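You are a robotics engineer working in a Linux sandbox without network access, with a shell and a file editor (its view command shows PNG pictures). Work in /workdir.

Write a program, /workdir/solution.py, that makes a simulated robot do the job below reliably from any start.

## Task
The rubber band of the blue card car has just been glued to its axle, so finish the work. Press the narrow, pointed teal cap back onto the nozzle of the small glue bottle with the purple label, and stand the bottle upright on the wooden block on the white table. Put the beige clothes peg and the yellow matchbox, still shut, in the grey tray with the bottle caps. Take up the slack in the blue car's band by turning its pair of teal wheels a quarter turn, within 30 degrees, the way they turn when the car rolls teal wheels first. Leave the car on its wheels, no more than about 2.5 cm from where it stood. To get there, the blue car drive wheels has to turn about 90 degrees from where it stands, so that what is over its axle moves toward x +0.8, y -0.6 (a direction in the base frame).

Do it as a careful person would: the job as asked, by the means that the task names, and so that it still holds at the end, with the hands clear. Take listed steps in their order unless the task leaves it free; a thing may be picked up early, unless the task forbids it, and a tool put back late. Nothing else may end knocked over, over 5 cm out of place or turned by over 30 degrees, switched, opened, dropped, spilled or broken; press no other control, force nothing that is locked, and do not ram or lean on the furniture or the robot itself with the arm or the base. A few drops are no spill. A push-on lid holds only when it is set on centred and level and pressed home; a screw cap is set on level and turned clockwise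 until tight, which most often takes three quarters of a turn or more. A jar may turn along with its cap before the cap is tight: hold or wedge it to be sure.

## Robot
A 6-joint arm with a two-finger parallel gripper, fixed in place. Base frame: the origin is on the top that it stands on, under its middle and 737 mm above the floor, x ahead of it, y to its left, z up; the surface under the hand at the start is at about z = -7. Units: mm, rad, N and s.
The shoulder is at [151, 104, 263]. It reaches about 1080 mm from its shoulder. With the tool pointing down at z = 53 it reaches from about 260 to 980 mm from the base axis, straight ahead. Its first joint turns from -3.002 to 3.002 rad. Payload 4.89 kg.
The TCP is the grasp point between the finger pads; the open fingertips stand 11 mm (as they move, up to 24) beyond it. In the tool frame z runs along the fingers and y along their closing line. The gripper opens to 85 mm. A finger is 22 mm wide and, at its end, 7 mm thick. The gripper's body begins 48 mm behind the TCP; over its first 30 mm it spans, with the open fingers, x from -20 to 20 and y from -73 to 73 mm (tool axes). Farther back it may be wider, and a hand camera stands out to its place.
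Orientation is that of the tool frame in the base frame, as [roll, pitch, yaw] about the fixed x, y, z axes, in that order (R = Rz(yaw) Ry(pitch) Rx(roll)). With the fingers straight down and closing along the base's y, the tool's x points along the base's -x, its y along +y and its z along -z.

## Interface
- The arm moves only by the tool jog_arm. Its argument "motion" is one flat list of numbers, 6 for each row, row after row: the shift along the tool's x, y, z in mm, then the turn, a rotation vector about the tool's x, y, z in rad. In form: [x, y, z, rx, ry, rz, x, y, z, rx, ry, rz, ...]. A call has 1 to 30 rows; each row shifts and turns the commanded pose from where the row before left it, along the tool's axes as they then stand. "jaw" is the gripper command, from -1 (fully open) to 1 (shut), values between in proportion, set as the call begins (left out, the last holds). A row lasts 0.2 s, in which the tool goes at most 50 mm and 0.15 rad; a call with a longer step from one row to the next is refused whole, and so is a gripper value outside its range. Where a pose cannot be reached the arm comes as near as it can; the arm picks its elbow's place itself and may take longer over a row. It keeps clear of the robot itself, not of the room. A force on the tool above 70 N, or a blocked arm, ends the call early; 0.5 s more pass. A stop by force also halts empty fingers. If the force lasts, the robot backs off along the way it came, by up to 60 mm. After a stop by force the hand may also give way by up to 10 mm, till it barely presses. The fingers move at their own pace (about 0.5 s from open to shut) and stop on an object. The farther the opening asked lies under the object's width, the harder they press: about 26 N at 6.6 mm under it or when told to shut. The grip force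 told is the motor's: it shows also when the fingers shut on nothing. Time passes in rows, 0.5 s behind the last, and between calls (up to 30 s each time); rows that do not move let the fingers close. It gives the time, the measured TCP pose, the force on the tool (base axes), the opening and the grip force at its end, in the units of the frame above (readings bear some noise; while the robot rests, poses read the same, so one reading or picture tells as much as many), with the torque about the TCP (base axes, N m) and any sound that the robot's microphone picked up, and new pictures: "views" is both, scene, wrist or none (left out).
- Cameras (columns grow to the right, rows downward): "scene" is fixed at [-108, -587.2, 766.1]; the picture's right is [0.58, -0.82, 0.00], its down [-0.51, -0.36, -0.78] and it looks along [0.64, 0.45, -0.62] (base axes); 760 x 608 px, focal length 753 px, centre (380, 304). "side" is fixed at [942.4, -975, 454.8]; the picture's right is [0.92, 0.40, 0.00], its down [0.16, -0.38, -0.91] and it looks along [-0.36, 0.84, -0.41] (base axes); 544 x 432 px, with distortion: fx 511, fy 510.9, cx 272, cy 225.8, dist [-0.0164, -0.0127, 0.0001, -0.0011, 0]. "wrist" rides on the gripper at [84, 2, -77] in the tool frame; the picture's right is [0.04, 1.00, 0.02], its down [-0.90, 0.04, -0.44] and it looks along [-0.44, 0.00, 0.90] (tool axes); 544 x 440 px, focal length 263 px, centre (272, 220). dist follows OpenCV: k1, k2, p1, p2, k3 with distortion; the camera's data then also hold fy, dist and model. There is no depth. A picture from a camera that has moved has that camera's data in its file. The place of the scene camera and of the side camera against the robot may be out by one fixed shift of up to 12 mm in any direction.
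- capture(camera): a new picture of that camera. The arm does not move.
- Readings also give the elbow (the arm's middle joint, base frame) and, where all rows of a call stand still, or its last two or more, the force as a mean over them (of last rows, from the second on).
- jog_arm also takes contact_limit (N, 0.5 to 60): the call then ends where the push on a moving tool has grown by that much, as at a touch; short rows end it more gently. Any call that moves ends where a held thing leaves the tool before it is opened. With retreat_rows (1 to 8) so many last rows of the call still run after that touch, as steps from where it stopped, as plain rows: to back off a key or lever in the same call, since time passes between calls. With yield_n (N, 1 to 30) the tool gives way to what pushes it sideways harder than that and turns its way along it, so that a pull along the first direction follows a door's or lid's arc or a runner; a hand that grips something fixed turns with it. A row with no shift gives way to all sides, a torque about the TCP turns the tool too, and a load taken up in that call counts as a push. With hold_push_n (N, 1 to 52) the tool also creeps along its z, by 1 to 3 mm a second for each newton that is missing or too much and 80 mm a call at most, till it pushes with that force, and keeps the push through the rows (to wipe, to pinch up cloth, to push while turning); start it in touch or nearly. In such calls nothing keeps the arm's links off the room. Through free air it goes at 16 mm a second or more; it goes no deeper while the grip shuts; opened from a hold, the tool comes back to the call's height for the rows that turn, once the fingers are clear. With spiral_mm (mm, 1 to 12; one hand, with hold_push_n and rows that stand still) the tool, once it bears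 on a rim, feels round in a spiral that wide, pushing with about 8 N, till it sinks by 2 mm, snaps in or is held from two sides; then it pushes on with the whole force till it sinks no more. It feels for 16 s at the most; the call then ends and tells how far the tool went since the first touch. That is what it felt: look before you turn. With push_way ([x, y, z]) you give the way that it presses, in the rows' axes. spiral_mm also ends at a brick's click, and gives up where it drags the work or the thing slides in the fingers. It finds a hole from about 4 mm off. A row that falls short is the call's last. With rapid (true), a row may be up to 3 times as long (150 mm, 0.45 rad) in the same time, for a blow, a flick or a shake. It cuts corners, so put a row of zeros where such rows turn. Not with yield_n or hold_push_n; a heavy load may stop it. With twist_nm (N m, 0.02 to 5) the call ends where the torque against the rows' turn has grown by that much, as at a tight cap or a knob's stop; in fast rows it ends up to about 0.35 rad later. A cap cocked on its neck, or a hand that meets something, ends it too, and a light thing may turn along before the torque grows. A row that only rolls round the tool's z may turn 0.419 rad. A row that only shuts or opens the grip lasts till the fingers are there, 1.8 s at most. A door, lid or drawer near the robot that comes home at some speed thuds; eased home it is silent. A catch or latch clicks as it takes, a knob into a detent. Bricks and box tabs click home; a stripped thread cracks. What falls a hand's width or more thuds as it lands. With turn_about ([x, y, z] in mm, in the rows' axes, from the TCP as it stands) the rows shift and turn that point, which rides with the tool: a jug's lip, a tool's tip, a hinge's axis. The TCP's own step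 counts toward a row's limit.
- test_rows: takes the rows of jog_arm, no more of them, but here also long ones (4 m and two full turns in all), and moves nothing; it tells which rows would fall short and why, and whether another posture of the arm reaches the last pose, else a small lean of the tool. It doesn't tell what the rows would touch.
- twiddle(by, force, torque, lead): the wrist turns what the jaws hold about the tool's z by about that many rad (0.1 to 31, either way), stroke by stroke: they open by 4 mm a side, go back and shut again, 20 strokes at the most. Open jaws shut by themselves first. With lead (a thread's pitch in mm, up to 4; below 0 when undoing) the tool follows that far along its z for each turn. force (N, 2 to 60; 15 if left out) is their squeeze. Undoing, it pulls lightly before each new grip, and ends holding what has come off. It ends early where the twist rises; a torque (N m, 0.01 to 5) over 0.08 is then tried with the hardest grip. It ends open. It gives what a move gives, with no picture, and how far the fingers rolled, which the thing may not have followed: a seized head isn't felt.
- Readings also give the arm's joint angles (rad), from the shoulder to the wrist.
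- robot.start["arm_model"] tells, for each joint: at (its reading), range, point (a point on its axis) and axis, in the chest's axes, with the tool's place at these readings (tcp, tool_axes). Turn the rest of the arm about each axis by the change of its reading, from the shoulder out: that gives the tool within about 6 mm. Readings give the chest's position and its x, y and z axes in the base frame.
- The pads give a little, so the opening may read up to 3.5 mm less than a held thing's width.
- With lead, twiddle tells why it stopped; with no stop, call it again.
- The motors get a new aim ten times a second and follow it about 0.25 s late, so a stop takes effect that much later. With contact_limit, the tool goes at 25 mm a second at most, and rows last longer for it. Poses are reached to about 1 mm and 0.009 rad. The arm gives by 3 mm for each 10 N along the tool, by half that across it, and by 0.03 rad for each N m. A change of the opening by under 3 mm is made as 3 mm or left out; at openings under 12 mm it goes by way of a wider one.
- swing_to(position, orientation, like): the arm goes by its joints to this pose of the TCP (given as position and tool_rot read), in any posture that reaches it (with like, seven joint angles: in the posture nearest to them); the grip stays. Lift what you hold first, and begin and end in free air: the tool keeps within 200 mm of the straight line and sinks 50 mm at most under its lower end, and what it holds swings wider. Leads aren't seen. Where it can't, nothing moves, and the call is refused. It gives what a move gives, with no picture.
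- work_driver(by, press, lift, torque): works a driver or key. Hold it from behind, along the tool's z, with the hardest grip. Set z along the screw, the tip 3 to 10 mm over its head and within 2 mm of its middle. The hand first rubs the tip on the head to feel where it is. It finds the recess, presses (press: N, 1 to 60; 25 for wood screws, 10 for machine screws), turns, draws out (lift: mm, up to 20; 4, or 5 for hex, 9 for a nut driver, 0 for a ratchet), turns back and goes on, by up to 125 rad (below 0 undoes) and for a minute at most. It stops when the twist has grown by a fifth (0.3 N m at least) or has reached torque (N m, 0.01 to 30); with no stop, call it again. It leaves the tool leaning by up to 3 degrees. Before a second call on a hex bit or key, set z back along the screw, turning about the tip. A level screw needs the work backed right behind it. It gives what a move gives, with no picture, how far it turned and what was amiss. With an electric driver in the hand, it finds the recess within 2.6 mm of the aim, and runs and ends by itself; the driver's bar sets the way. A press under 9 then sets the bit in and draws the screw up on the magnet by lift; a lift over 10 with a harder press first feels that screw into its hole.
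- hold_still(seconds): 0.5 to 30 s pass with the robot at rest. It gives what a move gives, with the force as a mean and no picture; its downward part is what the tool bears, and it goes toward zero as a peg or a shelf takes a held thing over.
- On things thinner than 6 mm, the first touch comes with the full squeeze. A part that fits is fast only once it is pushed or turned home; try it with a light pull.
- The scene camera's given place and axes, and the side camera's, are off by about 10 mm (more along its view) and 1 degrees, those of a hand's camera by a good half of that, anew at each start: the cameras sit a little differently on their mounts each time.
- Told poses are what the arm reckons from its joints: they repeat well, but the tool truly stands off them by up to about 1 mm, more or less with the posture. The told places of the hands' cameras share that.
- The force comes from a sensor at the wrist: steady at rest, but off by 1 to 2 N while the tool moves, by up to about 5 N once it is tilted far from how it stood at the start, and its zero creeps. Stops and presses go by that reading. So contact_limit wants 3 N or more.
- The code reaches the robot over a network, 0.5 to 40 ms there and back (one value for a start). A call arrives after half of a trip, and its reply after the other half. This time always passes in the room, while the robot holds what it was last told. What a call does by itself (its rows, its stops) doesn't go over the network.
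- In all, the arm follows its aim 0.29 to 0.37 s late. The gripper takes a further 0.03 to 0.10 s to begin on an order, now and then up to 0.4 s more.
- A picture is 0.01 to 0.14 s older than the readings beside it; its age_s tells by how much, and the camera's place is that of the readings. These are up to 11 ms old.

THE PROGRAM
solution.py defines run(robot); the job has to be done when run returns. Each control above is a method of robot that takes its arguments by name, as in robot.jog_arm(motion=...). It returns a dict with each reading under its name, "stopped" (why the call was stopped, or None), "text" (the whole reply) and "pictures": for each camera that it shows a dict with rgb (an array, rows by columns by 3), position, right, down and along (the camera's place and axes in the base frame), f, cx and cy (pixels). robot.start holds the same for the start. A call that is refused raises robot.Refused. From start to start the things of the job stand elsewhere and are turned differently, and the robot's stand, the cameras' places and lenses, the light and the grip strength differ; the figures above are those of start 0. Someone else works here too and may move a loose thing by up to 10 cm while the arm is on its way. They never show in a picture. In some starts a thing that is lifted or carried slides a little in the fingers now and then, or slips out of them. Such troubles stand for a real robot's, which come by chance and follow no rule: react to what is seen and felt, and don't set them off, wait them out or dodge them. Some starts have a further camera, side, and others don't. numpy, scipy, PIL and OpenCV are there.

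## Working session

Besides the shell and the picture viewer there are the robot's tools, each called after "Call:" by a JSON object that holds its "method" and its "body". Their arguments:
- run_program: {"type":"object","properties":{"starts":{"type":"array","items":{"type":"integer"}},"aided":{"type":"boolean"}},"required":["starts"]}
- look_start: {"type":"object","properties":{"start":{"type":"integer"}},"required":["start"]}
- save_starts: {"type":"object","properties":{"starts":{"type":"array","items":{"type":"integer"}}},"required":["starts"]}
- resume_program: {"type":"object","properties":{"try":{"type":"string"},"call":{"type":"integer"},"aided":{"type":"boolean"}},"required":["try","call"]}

Start 0 reads:
t: 0.0
position: [563.6, -263.5, 280.4]
tool_rot: [3.141, 0.0, 3.142]
ft_force: [0.0, 0.0, 0.0]
moment: [0.0, 0.0, 0.0]
finger_gap: 85.3
grasp_force: 0.1
joint angles: [-0.721, 0.218, 0.0, 1.759, 1.979, 1.571, -0.719]
elbow: [133.9, -55.9, 678.1]
chest position: [-0.0, -0.0, 263.1]
chest axes: [[1.0, 0.0, 0.0], [0.0, 1.0, 0.0], [0.0, 0.0, 1.0]]
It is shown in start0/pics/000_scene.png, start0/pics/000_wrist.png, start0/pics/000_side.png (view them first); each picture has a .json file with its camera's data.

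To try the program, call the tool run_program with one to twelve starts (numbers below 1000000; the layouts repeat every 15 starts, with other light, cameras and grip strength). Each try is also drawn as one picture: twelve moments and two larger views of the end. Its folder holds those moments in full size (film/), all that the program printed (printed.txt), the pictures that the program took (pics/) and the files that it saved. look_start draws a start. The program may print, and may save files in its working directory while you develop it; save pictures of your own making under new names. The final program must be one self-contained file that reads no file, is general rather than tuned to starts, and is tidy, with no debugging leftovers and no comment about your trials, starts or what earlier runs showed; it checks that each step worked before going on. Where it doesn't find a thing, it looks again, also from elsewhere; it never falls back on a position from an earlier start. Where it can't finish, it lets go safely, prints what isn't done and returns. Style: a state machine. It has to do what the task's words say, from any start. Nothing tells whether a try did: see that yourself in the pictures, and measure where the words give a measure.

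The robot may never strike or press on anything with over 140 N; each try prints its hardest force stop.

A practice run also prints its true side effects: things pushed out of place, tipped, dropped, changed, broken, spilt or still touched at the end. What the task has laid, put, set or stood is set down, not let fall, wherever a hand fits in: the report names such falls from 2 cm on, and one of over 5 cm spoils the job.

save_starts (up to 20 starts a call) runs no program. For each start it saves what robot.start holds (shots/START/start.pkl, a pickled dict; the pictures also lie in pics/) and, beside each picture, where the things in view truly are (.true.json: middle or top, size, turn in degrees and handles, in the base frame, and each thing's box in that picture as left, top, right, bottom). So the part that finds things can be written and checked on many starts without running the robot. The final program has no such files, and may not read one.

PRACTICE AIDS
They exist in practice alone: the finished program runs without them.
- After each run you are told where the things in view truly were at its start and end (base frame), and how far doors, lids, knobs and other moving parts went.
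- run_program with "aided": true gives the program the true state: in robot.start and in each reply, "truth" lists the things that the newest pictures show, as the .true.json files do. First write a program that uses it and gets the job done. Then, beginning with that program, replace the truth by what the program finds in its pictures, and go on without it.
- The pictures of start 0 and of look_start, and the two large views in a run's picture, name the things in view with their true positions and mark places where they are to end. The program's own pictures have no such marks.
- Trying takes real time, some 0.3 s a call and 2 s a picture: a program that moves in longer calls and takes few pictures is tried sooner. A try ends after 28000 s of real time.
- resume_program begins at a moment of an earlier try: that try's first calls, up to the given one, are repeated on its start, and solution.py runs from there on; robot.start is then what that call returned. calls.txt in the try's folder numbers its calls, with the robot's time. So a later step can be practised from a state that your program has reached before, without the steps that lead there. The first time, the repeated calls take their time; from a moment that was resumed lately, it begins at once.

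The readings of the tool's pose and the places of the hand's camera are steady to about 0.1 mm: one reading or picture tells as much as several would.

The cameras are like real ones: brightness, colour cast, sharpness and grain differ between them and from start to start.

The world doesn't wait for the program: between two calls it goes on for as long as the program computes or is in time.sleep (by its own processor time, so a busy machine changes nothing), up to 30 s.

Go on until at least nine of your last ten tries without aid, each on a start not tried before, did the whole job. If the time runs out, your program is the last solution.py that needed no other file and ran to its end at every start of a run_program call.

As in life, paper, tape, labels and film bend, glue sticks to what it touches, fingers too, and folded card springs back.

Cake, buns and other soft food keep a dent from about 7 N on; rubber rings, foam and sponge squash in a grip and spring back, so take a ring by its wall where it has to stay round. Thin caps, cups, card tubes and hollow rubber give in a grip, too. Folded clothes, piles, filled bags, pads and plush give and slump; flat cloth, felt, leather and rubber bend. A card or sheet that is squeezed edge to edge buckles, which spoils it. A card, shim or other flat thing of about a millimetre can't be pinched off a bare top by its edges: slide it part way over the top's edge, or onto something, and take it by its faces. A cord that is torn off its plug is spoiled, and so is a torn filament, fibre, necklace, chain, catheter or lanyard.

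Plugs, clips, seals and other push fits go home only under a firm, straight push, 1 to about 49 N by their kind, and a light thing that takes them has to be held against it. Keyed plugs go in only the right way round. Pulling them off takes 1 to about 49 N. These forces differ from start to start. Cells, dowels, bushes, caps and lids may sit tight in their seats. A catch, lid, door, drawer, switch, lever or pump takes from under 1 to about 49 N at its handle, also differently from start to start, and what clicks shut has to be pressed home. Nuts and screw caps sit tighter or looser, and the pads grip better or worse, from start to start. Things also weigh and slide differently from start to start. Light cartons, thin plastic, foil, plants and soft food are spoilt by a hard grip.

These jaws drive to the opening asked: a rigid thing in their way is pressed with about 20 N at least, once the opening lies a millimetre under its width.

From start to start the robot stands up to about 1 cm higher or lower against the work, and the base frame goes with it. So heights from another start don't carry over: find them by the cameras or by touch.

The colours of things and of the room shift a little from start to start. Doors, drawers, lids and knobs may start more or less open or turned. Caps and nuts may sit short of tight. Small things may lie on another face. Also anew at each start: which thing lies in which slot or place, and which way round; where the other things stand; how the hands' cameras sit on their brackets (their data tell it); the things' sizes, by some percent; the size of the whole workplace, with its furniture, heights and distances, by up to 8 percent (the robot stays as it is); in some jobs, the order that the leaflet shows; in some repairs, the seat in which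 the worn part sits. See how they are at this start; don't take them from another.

```bash
cd /workdir; ls -laR . | head -50; cat start0/pics/*.json; nproc; free -g; python3 -c "import cv2, numpy, scipy; print(cv2.__version__, numpy.__version__, scipy.__version__)"; pip list 2>/dev/null
```

```text
.:
total 16
drwxr-xr-x  4 agent agent 4096 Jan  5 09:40 .
drwxr-xr-x 22 root  root  4096 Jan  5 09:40 ..
drwxr-xr-x  2 agent agent 4096 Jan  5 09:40 pics
drwxr-xr-x  3 agent agent 4096 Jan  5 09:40 start0

./pics:
total 8
drwxr-xr-x 2 agent agent 4096 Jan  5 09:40 .
drwxr-xr-x 4 agent agent 4096 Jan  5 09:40 ..

./start0:
total 12
drwxr-xr-x 3 agent agent 4096 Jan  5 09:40 .
drwxr-xr-x 4 agent agent 4096 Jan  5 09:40 ..
drwxr-xr-x 2 agent agent 4096 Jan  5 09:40 pics

./start0/pics:
total 1264
drwxr-xr-x 2 agent agent   4096 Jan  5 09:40 .
drwxr-xr-x 3 agent agent   4096 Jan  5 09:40 ..
-rw-r--r-- 1 agent agent    197 Jan  1  1970 000_scene.json
-rw-r--r-- 1 agent agent 652828 Jan  1  1970 000_scene.png
-rw-r--r-- 1 agent agent    274 Jan  1  1970 000_side.json
-rw-r--r-- 1 agent agent 310757 Jan  1  1970 000_side.png
-rw-r--r-- 1 agent agent    197 Jan  1  1970 000_wrist.json
-rw-r--r-- 1 agent agent 305000 Jan  1  1970 000_wrist.png
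{"position": [-108.0, -587.2, 766.1], "right": [0.5787, -0.8155, 0.0], "down": [-0.5088, -0.3611, -0.7815], "along": [0.6373, 0.4523, -0.6239], "f": 753.2, "cx": 380.0, "cy": 304.0, "age_s": 0.031}{"position": [942.4, -975.0, 454.8], "right": [0.9165, 0.4001, 0.0], "down": [0.1641, -0.3759, -0.912], "along": [-0.3649, 0.8358, -0.4101], "f": 511.0, "cx": 272.0, "cy": 225.8, "fy": 510.9, "dist": [-0.0164, -0.0127, 0.0001, -0.0011, 0], "model": "radial", "age_s": 0.044}{"position": [478.4, -261.5, 356.5], "right": [-0.0407, 0.9991, -0.0143], "down": [0.8971, 0.0428, 0.4397], "along": [0.4399, 0.0051, -0.8981], "f": 263.4, "cx": 272.0, "cy": 220.0, "age_s": 0.043}2
               total        used        free      shared  buff/cache   available
Mem:               3           0           3           0           0           3
Swap:              0           0           0
4.12.0 2.3.5 1.16.1
```

View /workdir/start0/pics/000_scene.png

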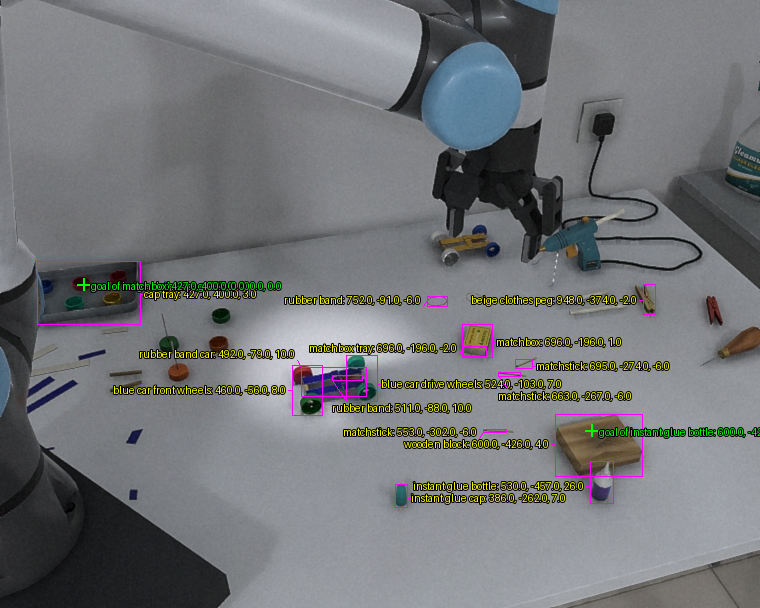

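View /workdir/start0/pics/000_wrist.png

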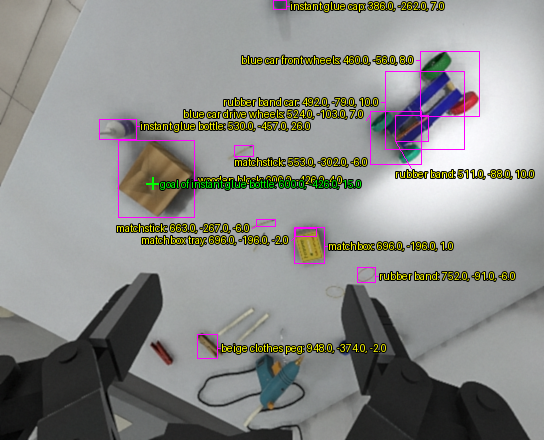

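View /workdir/start0/pics/000_side.png

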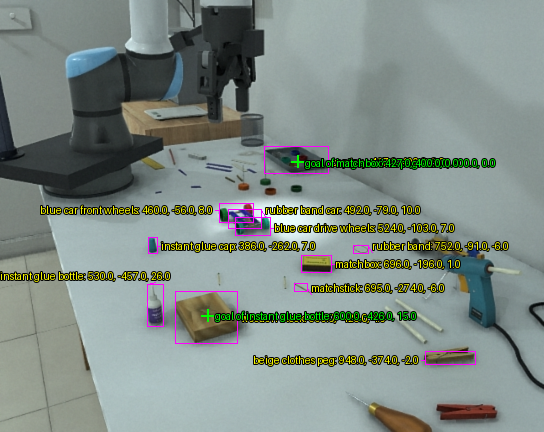

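Call:
{"method": "save_starts", "body": {"starts": [0,1,2,3,4,5,6,7,8,9,10,11,12,13,14,15,16,17,18,19]}}

```text
shots/0: start.pkl, pics/000_scene.true.json, pics/000_wrist.true.json, pics/000_side.true.json
shots/1: start.pkl, pics/000_scene.true.json, pics/000_wrist.true.json, pics/000_side.true.json
shots/2: start.pkl, pics/000_scene.true.json, pics/000_wrist.true.json, pics/000_side.true.json
shots/3: start.pkl, pics/000_scene.true.json, pics/000_wrist.true.json, pics/000_side.true.json
shots/4: start.pkl, pics/000_scene.true.json, pics/000_wrist.true.json, pics/000_side.true.json
shots/5: start.pkl, pics/000_scene.true.json, pics/000_wrist.true.json, pics/000_side.true.json
shots/6: start.pkl, pics/000_scene.true.json, pics/000_wrist.true.json, pics/000_side.true.json
shots/7: start.pkl, pics/000_scene.true.json, pics/000_wrist.true.json, pics/000_side.true.json
shots/8: start.pkl, pics/000_scene.true.json, pics/000_wrist.true.json, pics/000_side.true.json
shots/9: start.pkl, pics/000_scene.true.json, pics/000_wrist.true.json, pics/000_side.true.json
shots/10: start.pkl, pics/000_scene.true.json, pics/000_wrist.true.json, pics/000_side.true.json
shots/11: start.pkl, pics/000_scene.true.json, pics/000_wrist.true.json, pics/000_side.true.json
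shots/12: start.pkl, pics/000_scene.true.json, pics/000_wrist.true.json, pics/000_side.true.json
shots/13: start.pkl, pics/000_scene.true.json, pics/000_wrist.true.json, pics/000_side.true.json
shots/14: start.pkl, pics/000_scene.true.json, pics/000_wrist.true.json, pics/000_side.true.json
shots/15: start.pkl, pics/000_scene.true.json, pics/000_wrist.true.json, pics/000_side.true.json
shots/16: start.pkl, pics/000_scene.true.json, pics/000_wrist.true.json, pics/000_side.true.json
shots/17: start.pkl, pics/000_scene.true.json, pics/000_wrist.true.json, pics/000_side.true.json
shots/18: start.pkl, pics/000_scene.true.json, pics/000_wrist.true.json, pics/000_side.true.json
shots/19: start.pkl, pics/000_scene.true.json, pics/000_wrist.true.json, pics/000_side.true.json
```

```bash
cd /workdir; ls shots/0/pics; cat shots/0/pics/000_scene.true.json; python3 -c "
import pickle
d=pickle.load(open('shots/0/start.pkl','rb'))
for k,v in d.items():
    if k=='pictures':
        for c,p in v.items(): print(c,{a:(b if a!='rgb' else b.shape) for a,b in p.items()})
    else: print(k,repr(v))
"
```

```text
000_scene.json
000_scene.png
000_scene.true.json
000_side.json
000_side.png
000_side.true.json
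000_wrist.json
000_wrist.png
000_wrist.true.json
{"time_s": 0.0, "things": [{"name": "instant glue bottle", "centre": [530.0, -457.0, 26.0], "size": [21.0, 21.0, 65.0], "yaw": 66.0, "tilt": 0, "foot_top_z": [-7.0, 59.0], "box": [590, 461, 613, 503]}, {"name": "wooden block top", "top": [600.0, -426.0, 15.0], "size": [77.0, 58.0], "yaw": -34.0}, {"name": "beige clothes peg", "centre": [948.0, -374.0, -2.0], "size": [68.0, 8.0, 10.0], "yaw": -146.0, "tilt": 0, "foot_top_z": [-7.0, 3.0], "box": [643, 284, 655, 314]}, {"name": "cap tray", "centre": [427.0, 400.0, 3.0], "size": [192.0, 125.0, 19.0], "yaw": 137.0, "tilt": 0, "foot_top_z": [-7.0, 13.0], "box": [37, 261, 140, 324]}, {"name": "matchbox", "centre": [696.0, -196.0, 1.0], "size": [51.0, 36.0, 14.0], "yaw": -161.0, "tilt": 0, "foot_top_z": [-7.0, 8.0], "box": [462, 324, 492, 357]}, {"name": "blue car drive wheels", "centre": [524.0, -103.0, 7.0], "handles": [[506.0, -125.0, 7.0]], "moves": "turns", "axis": [0.64, 0.77, 0.0], "pivot": [523.0, -105.0, 7.0], "now": -0.0, "shut_open": [0.0, 360.0], "box": [346, 355, 377, 401]}, {"name": "matchstick", "centre": [553.0, -302.0, -6.0], "size": [30.0, 2.0, 2.0], "yaw": -59.0, "tilt": 0, "foot_top_z": [-7.0, -4.0], "box": [483, 429, 506, 432]}, {"name": "matchstick", "centre": [663.0, -267.0, -6.0], "size": [30.0, 2.0, 2.0], "yaw": -66.0, "tilt": 0, "foot_top_z": [-7.0, -4.0], "box": [498, 372, 520, 376]}, {"name": "matchstick", "centre": [695.0, -274.0, -6.0], "size": [30.0, 2.0, 2.0], "yaw": -25.0, "tilt": 0, "foot_top_z": [-7.0, -4.0], "box": [515, 359, 532, 368]}, {"name": "matchbox tray", "centre": [696.0, -196.0, -2.0], "handles": [[673.0, -204.0, 0.0]], "moves": "slides", "axis": [-0.94, -0.33, 0.0], "now": 0.0, "shut_open": [0.0, 42.0], "box": [463, 346, 486, 356]}, {"name":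 "wooden block", "centre": [600.0, -426.0, 4.0], "size": [86.0, 67.0, 21.0], "yaw": -40.0, "tilt": 0, "foot_top_z": [-7.0, 15.0], "box": [555, 414, 642, 476]}, {"name": "instant glue cap", "centre": [386.0, -262.0, 7.0], "size": [17.0, 17.0, 28.0], "yaw": -79.0, "tilt": 0, "foot_top_z": [-7.0, 21.0], "box": [395, 484, 407, 507]}, {"name": "rubber band", "centre": [511.0, -88.0, 10.0], "corners": [[496.0, -74.0, 14.0], [495.0, -74.0, 13.0], [527.0, -102.0, 7.0], [527.0, -102.0, 7.0]], "top_z": 15.0, "box": [332, 375, 362, 380]}, {"name": "rubber band car", "centre": [492.0, -79.0, 10.0], "size": [85.0, 45.0, 8.0], "yaw": -40.0, "tilt": 0, "foot_top_z": [5.0, 14.0], "box": [301, 367, 366, 396]}, {"name": "blue car front wheels", "centre": [460.0, -56.0, 8.0], "handles": [[443.0, -77.0, 8.0]], "moves": "turns", "axis": [0.64, 0.77, 0.0], "pivot": [461.0, -54.0, 8.0], "now": -0.0, "shut_open": [0.0, 360.0], "box": [292, 365, 322, 415]}, {"name": "rubber band", "centre": [752.0, -91.0, -6.0], "corners": [[767.0, -93.0, -6.0], [746.0, -77.0, -6.0], [737.0, -87.0, -6.0], [757.0, -105.0, -6.0]], "top_z": -6.0, "box": [427, 296, 447, 306]}]}stopped None
text 't: 0.0\nposition: [563.6, -263.5, 280.4]\ntool_rot: [3.141, 0.0, 3.142]\nft_force: [0.0, 0.0, 0.0]\nmoment: [0.0, 0.0, 0.0]\nfinger_gap: 85.3\ngrasp_force: 0.1\njoint angles: [-0.721, 0.218, 0.0, 1.759, 1.979, 1.571, -0.719]\nelbow: [133.9, -55.9, 678.1]\nchest position: [-0.0, -0.0, 263.1]\nchest axes: [[1.0, 0.0, 0.0], [0.0, 1.0, 0.0], [0.0, 0.0, 1.0]]'
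t 0.0
position [563.6, -263.5, 280.4]
tool_rot [3.141, 0.0, 3.142]
ft_force [0.0, 0.0, 0.0]
moment [0.0, 0.0, 0.0]
finger_gap 85.3
grasp_force 0.1
joint angles [-0.721, 0.218, 0.0, 1.759, 1.979, 1.571, -0.719]
elbow [133.9, -55.9, 678.1]
chest position [-0.0, -0.0, 263.1]
chest axes [[1.0, 0.0, 0.0], [0.0, 1.0, 0.0], [0.0, 0.0, 1.0]]
scene {'position': array([-108. , -587.2,  766.1]), 'right': array([ 0.5787, -0.8155,  0.    ]), 'down': array([-0.5088, -0.3611, -0.7815]), 'along': array([ 0.6373,  0.4523, -0.6239]), 'f': 753.2, 'cx': 380.0, 'cy': 304.0, 'age_s': 0.031, 'rgb': (608, 760, 3)}
wrist {'position': array([ 478.4, -261.5,  356.5]), 'right': array([-0.0407,  0.9991, -0.0143]), 'down': array([0.8971, 0.0428, 0.4397]), 'along': array([ 0.4399,  0.0051, -0.8981]), 'f': 263.4, 'cx': 272.0, 'cy': 220.0, 'age_s': 0.043, 'rgb': (440, 544, 3)}
side {'position': array([ 942.4, -975. ,  454.8]), 'right': array([0.9165, 0.4001, 0.    ]), 'down': array([ 0.1641, -0.3759, -0.912 ]), 'along': array([-0.3649,  0.8358, -0.4101]), 'f': 511.0, 'cx': 272.0, 'cy': 225.8, 'fy': 510.9, 'dist': array([-0.0164, -0.0127,  0.0001, -0.0011,  0.    ]), 'model': 'radial', 'age_s': 0.044, 'rgb': (432, 544, 3)}
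arm_model {'at': [-0.7203, 0.21886, 0.0, 1.75982, 1.9792, 1.5701, -0.7196], 'range': [[-2.96706, 2.96706], [-1.65806, 1.95477], [0.0, 0.0], [0.03491, 2.86234], [-1.15192, 4.76475], [-2.96706, 2.96706], [-3.05433, 3.05433]], 'point': [[60.0, 0.0, 0.0], [151.0, 103.7, 0.0], [151.0, 103.7, 0.0], [134.0, -55.6, 414.9], [404.4, -293.0, 259.4], [488.2, -197.5, 259.4], [563.5, -263.5, 159.5]], 'axis': [[0.0, 0.0, 1.0], [0.6596, 0.7516, 0.0], [0.0, 0.0, 0.0], [0.6596, 0.7516, 0.0], [-0.6596, -0.7516, 0.0], [-0.7516, 0.6596, -0.0005], [0.0008, 0.0001, -1.0]], 'slides': [False, False, False, False, False, False, False], 'tcp': [563.6, -263.5, 17.4], 'tool_axes': [[-1.0, 0.0007, -0.0008], [0.0007, 1.0, 0.0001], [0.0008, 0.0001, -1.0]]}
```

```bash
cd /workdir; mkdir -p v; python3 -c "
import cv2,numpy as np
for g in range(4):
    ims=[cv2.imread(f'shots/{i}/pics/000_scene.png') for i in range(g*4,g*4+4)]
    print([i.shape for i in ims])
    ims=[cv2.resize(i,(760,608)) for i in ims]
    cv2.imwrite(f'v/sc{g}.png',np.vstack([np.hstack(ims[:2]),np.hstack(ims[2:])]))
"
```

```text
[(608, 760, 3), (608, 760, 3), (608, 760, 3), (608, 760, 3)]
[(608, 760, 3), (608, 760, 3), (608, 760, 3), (608, 760, 3)]
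[(608, 760, 3), (608, 760, 3), (608, 760, 3), (608, 760, 3)]
[(608, 760, 3), (608, 760, 3), (608, 760, 3), (608, 760, 3)]
```

View /workdir/v/sc0.png

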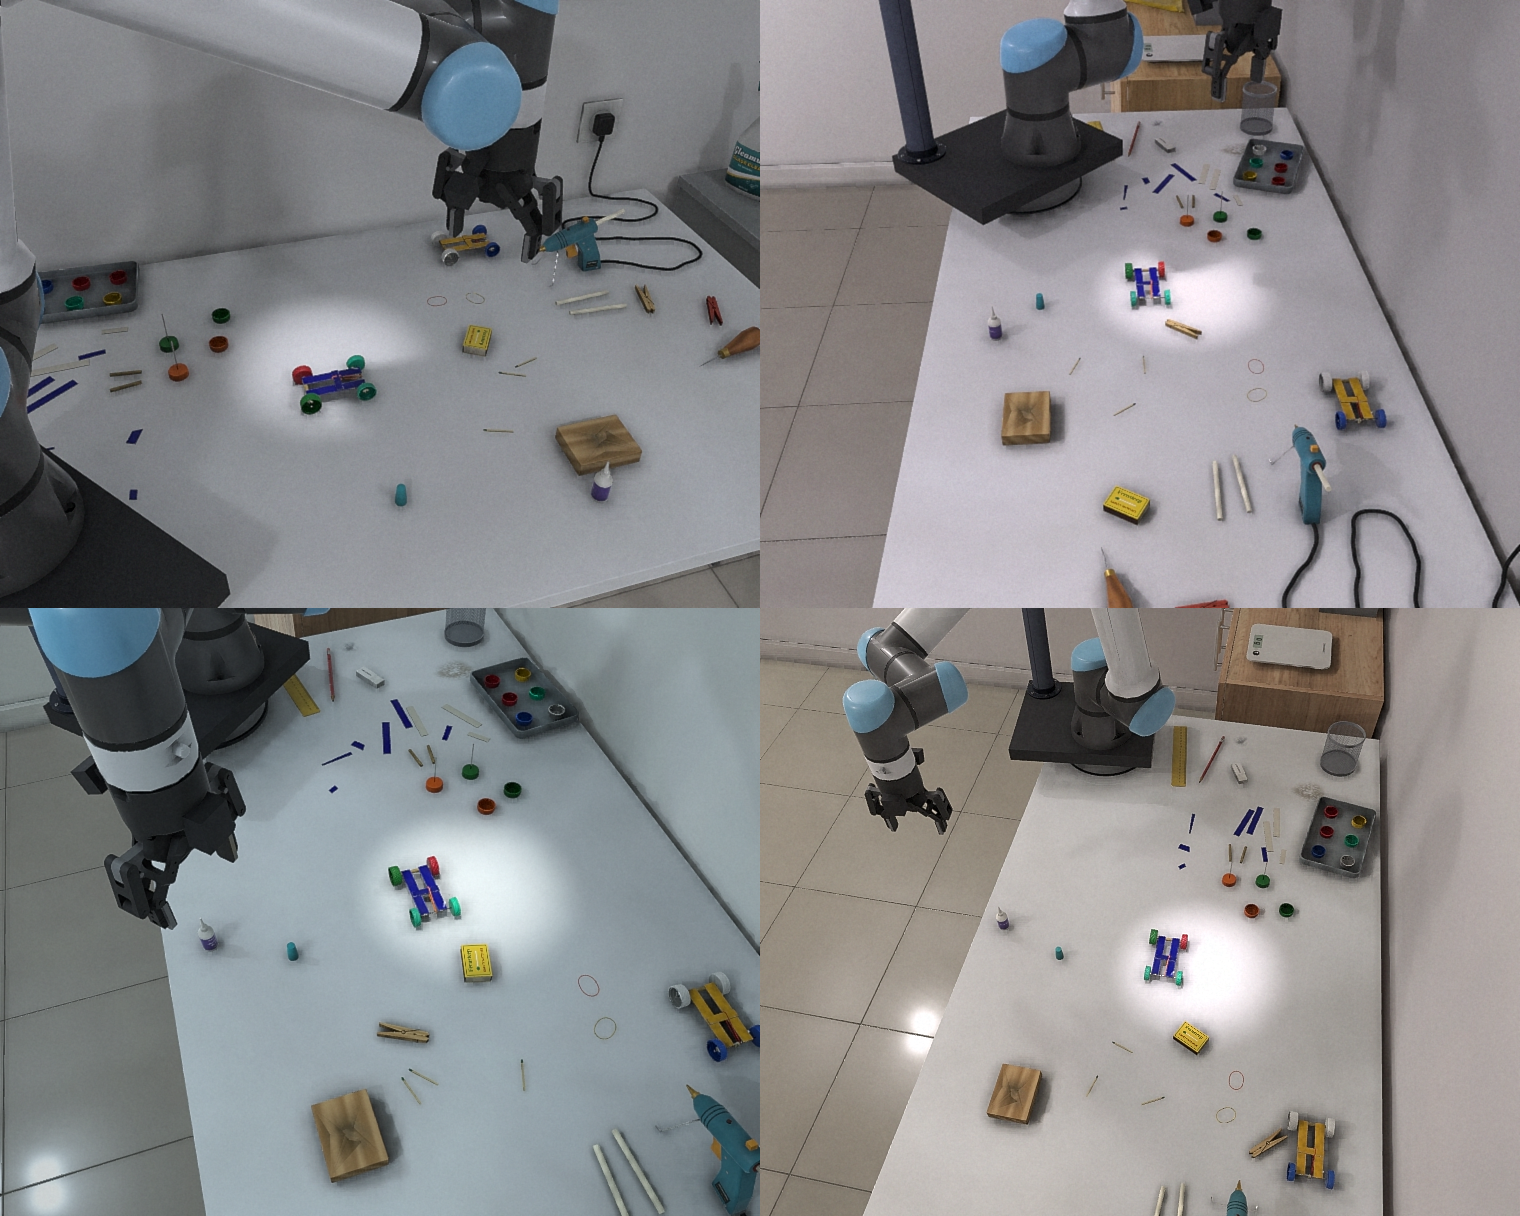

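View /workdir/v/sc1.png

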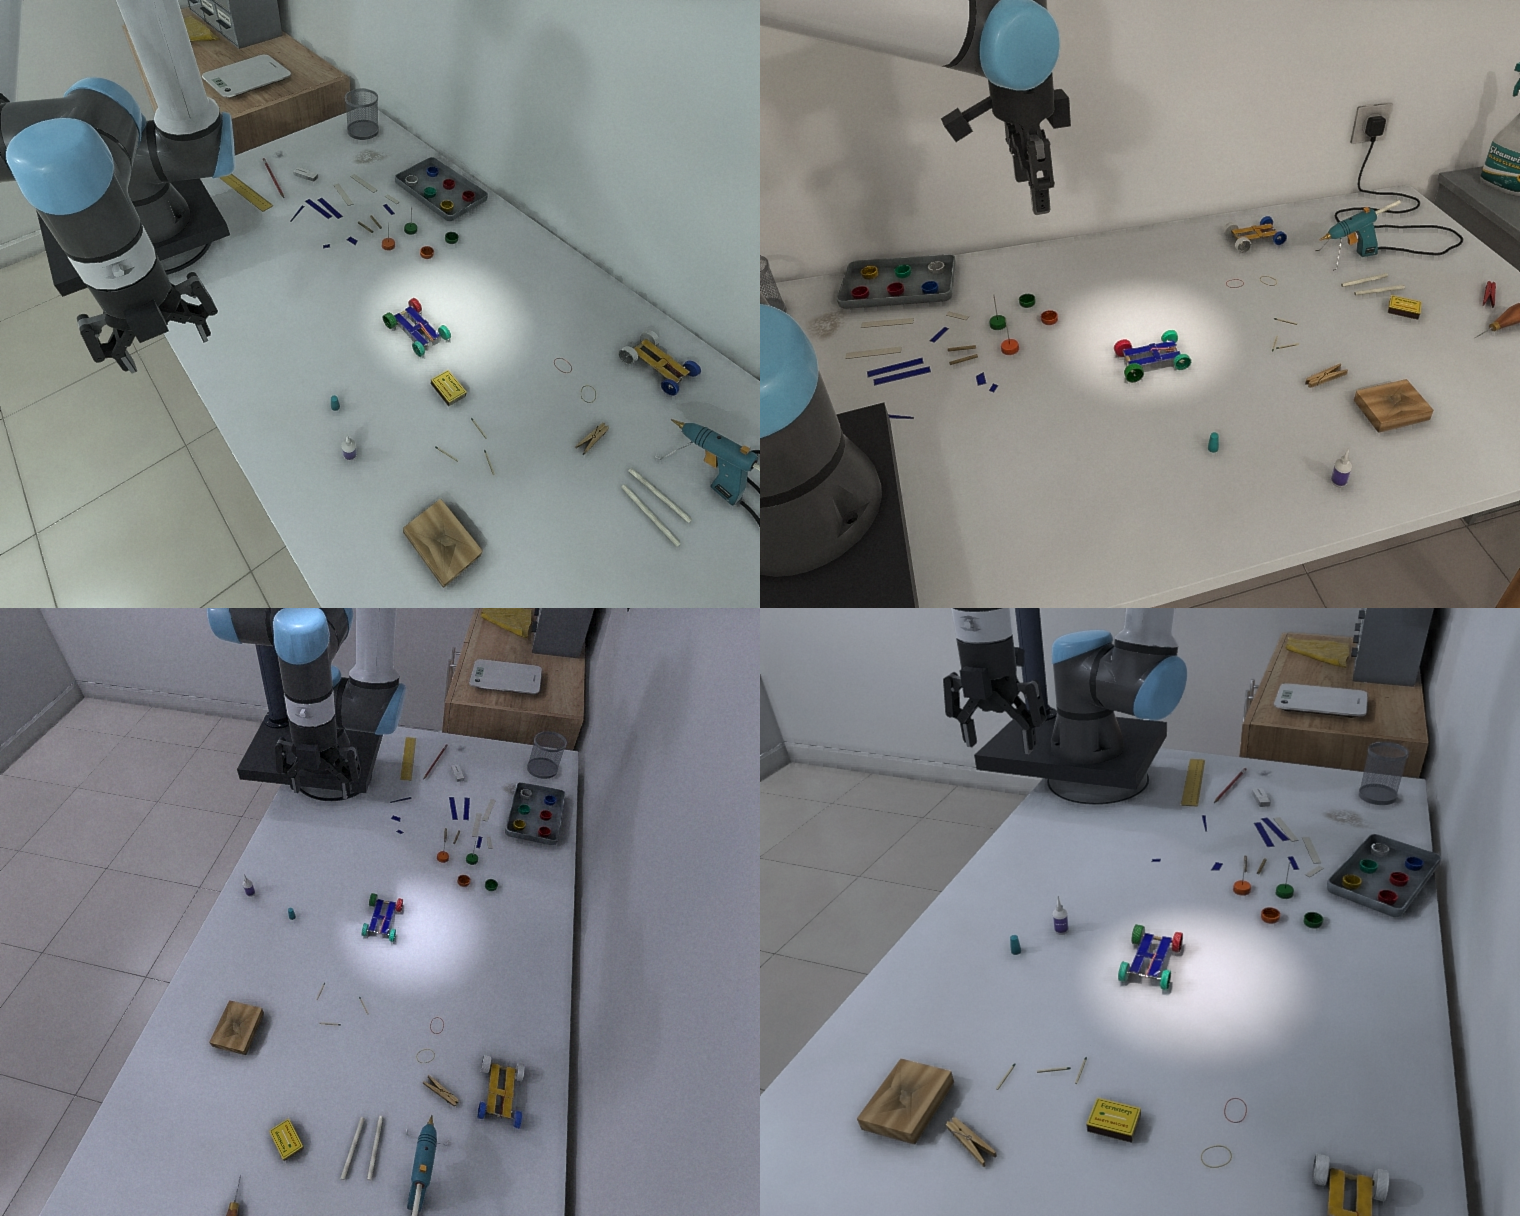

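View /workdir/v/sc2.png

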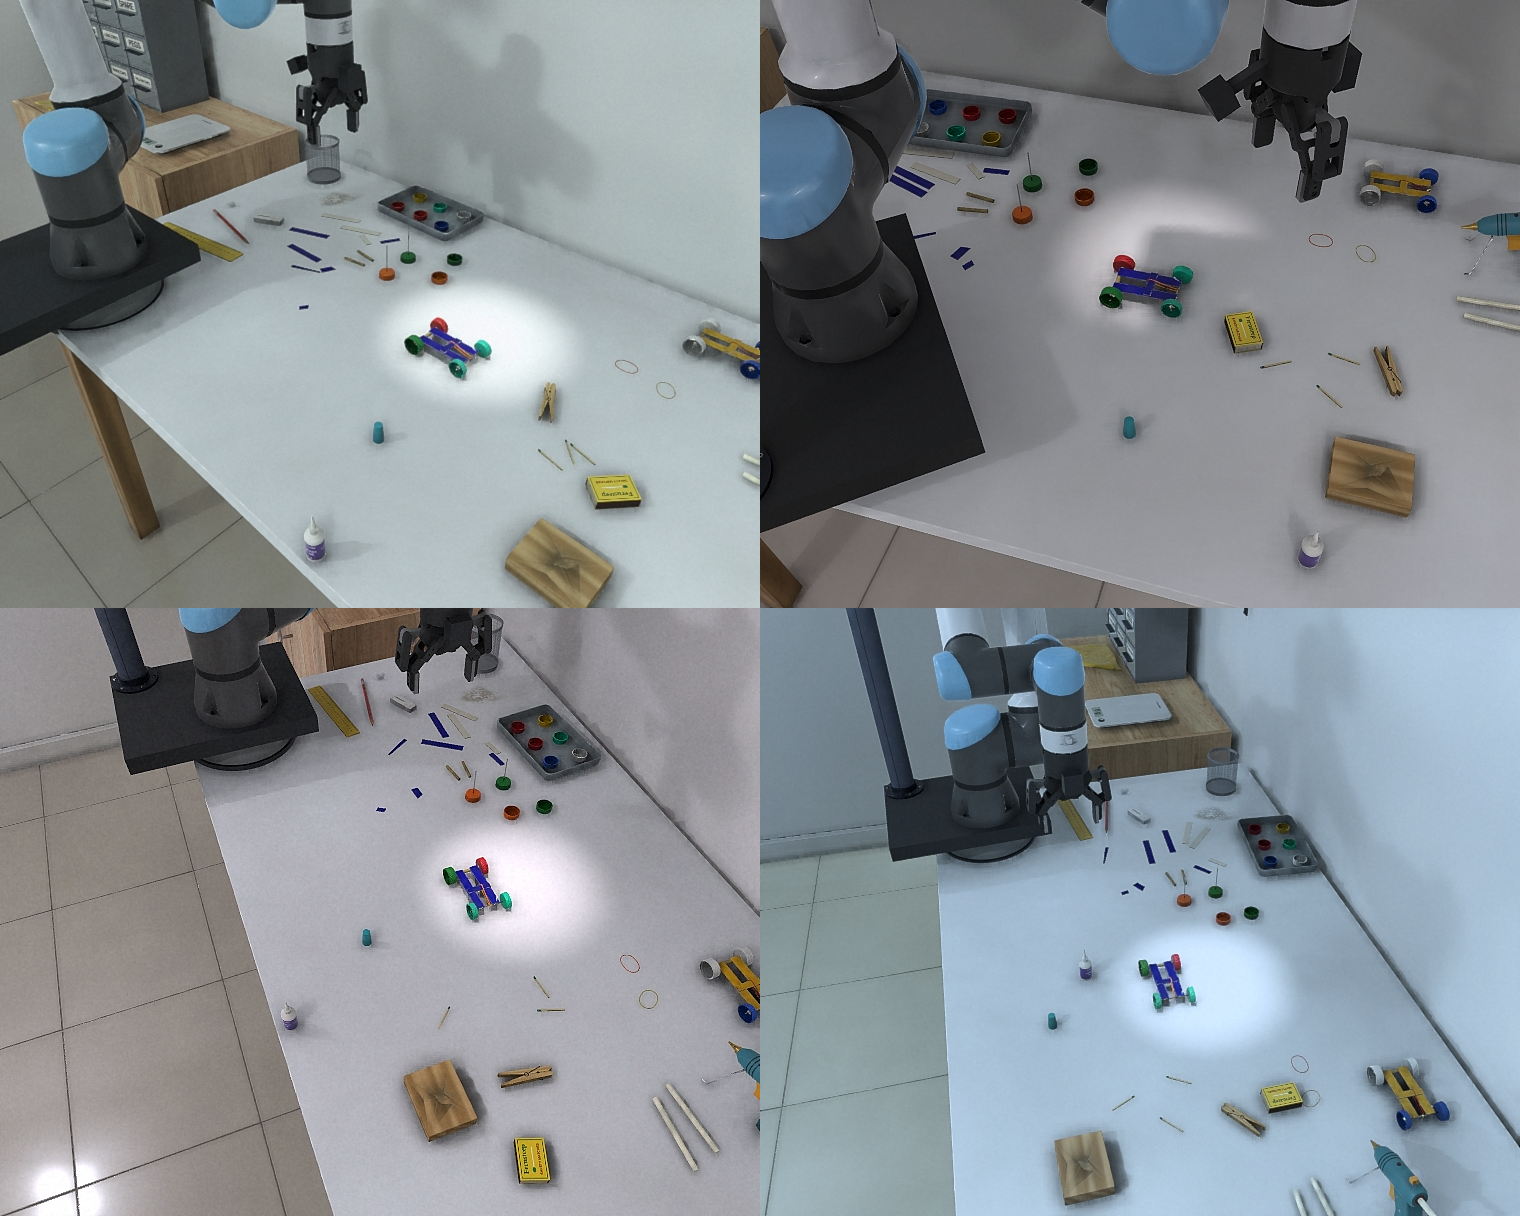

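View /workdir/v/sc3.png

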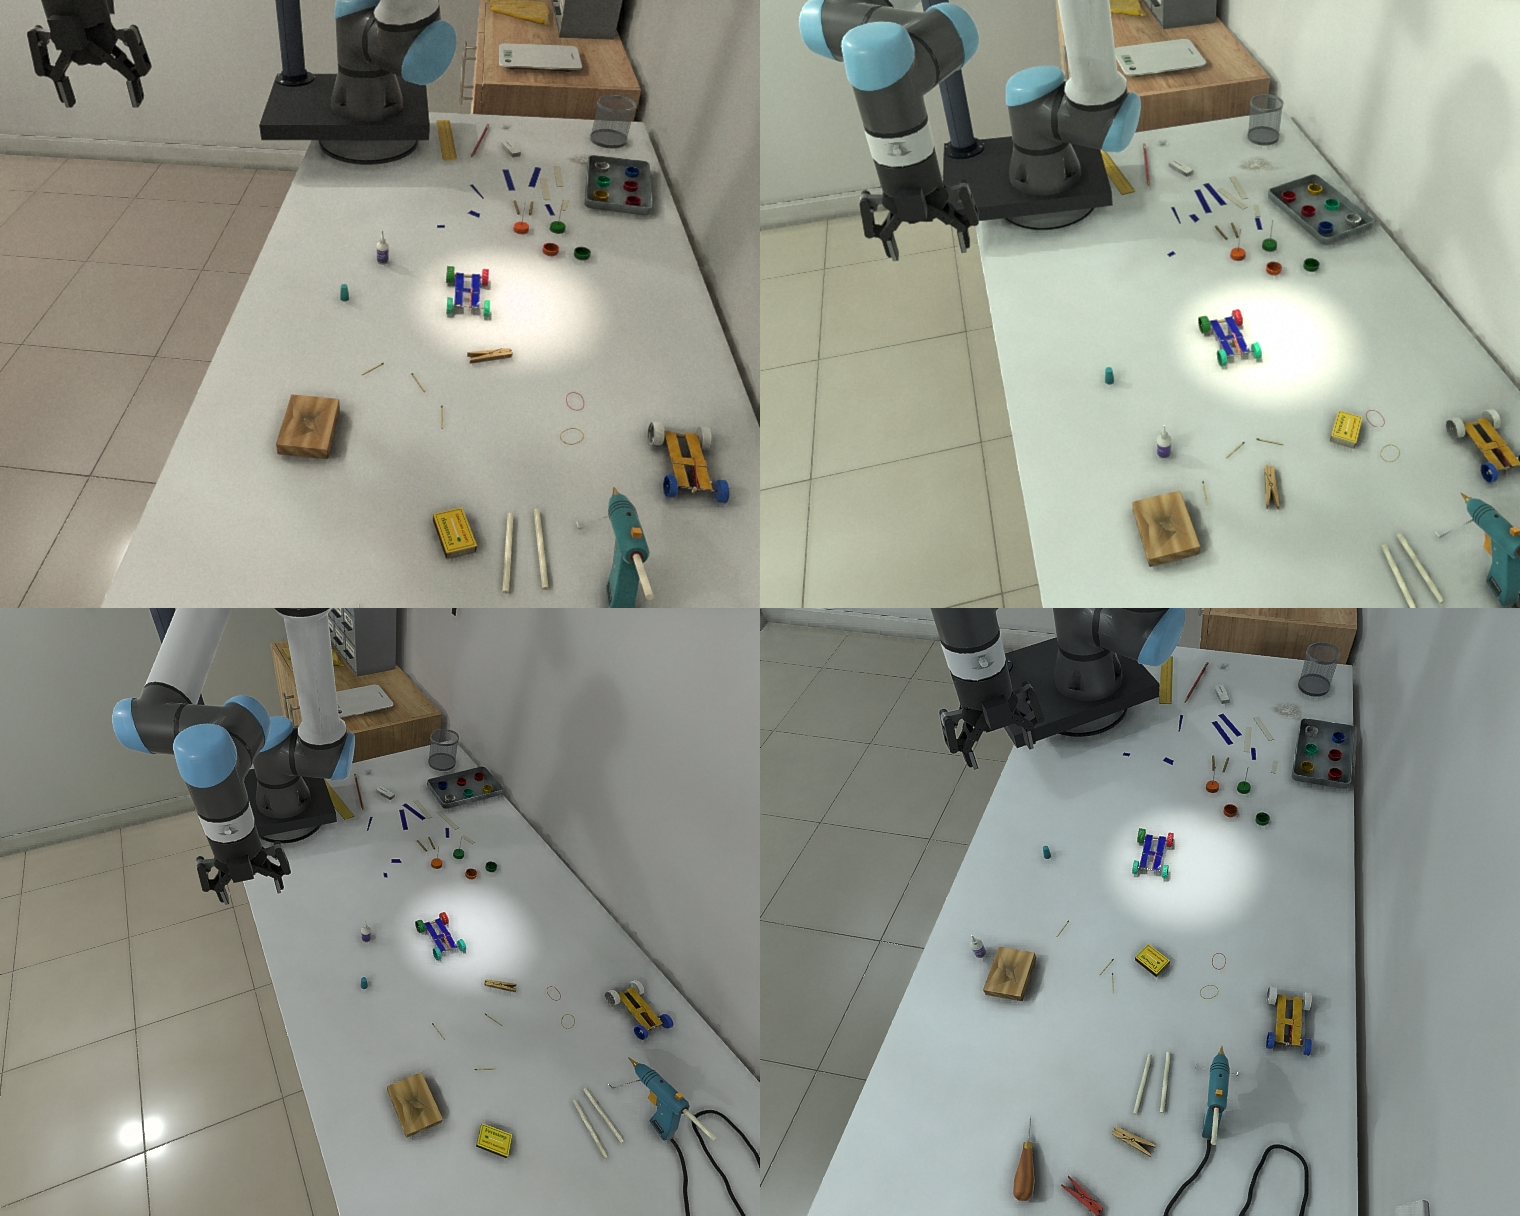

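```bash
cd /workdir; cat > tab.py <<'E'
import json,pickle,glob,sys
import numpy as np
for s in range(20):
    d=pickle.load(open(f'shots/{s}/start.pkl','rb'))
    T={}
    for f in glob.glob(f'shots/{s}/pics/*.true.json'):
        for t in json.load(open(f))['things']: T[t['name']]=t
    print(s,d['position'],d['tool_rot'],d['joint angles'],list(d['pictures']),d['pictures']['scene']['position'],d['pictures']['wrist']['f'])
    print('   ',' | '.join(f"{n[-6:]} {[int(x) for x in T[n]['centre']]} {[int(x) for x in T[n]['size']]} {int(T[n]['yaw'])}"+(f" tilt{T[n]['tilt']}" if T[n]['tilt'] else '') for n in ['instant glue bottle','instant glue cap','wooden block','beige clothes peg','matchbox','cap tray','rubber band car'] if n in T).replace(', ',','), T['wooden block']['foot_top_z'])
E
python3 tab.py
```

```text
0 [563.6, -263.5, 280.4] [3.141, 0.0, 3.142] [-0.721, 0.218, 0.0, 1.759, 1.979, 1.571, -0.719] ['scene', 'wrist', 'side'] [-108.  -587.2  766.1] 263.4
    bottle [530,-457,26] [21,21,65] 66 | ue cap [386,-262,7] [17,17,28] -79 |  block [600,-426,4] [86,67,21] -40 | es peg [948,-374,-2] [68,8,10] -146 | tchbox [696,-196,1] [51,36,14] -161 | p tray [427,400,3] [192,125,19] 137 | nd car [492,-79,10] [85,45,8] -40 [-7.0, 15.0]
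1 [480.2, 43.5, 346.4] [3.141, 0.0, -3.142] [-0.22, -0.19, 0.0, 1.998, 1.808, 1.571, -0.22] ['scene', 'wrist', 'side'] [1177.7 -915.1  875.4] 234.0Traceback (most recent call last):
  File "/workdir/tab.py", line 9, in <module>
    print('   ',' | '.join(f"{n[-6:]} {[int(x) for x in T[n]['centre']]} {[int(x) for x in T[n]['size']]} {int(T[n]['yaw'])}"+(f" tilt{T[n]['tilt']}" if T[n]['tilt'] else '') for n in ['instant glue bottle','instant glue cap','wooden block','beige clothes peg','matchbox','cap tray','rubber band car'] if n in T).replace(', ',','), T['wooden block']['foot_top_z'])
                                                                                                                                                                                                                                                                                                                                            ~^^^^^^^^^^^^^^^^
KeyError: 'wooden block'
```

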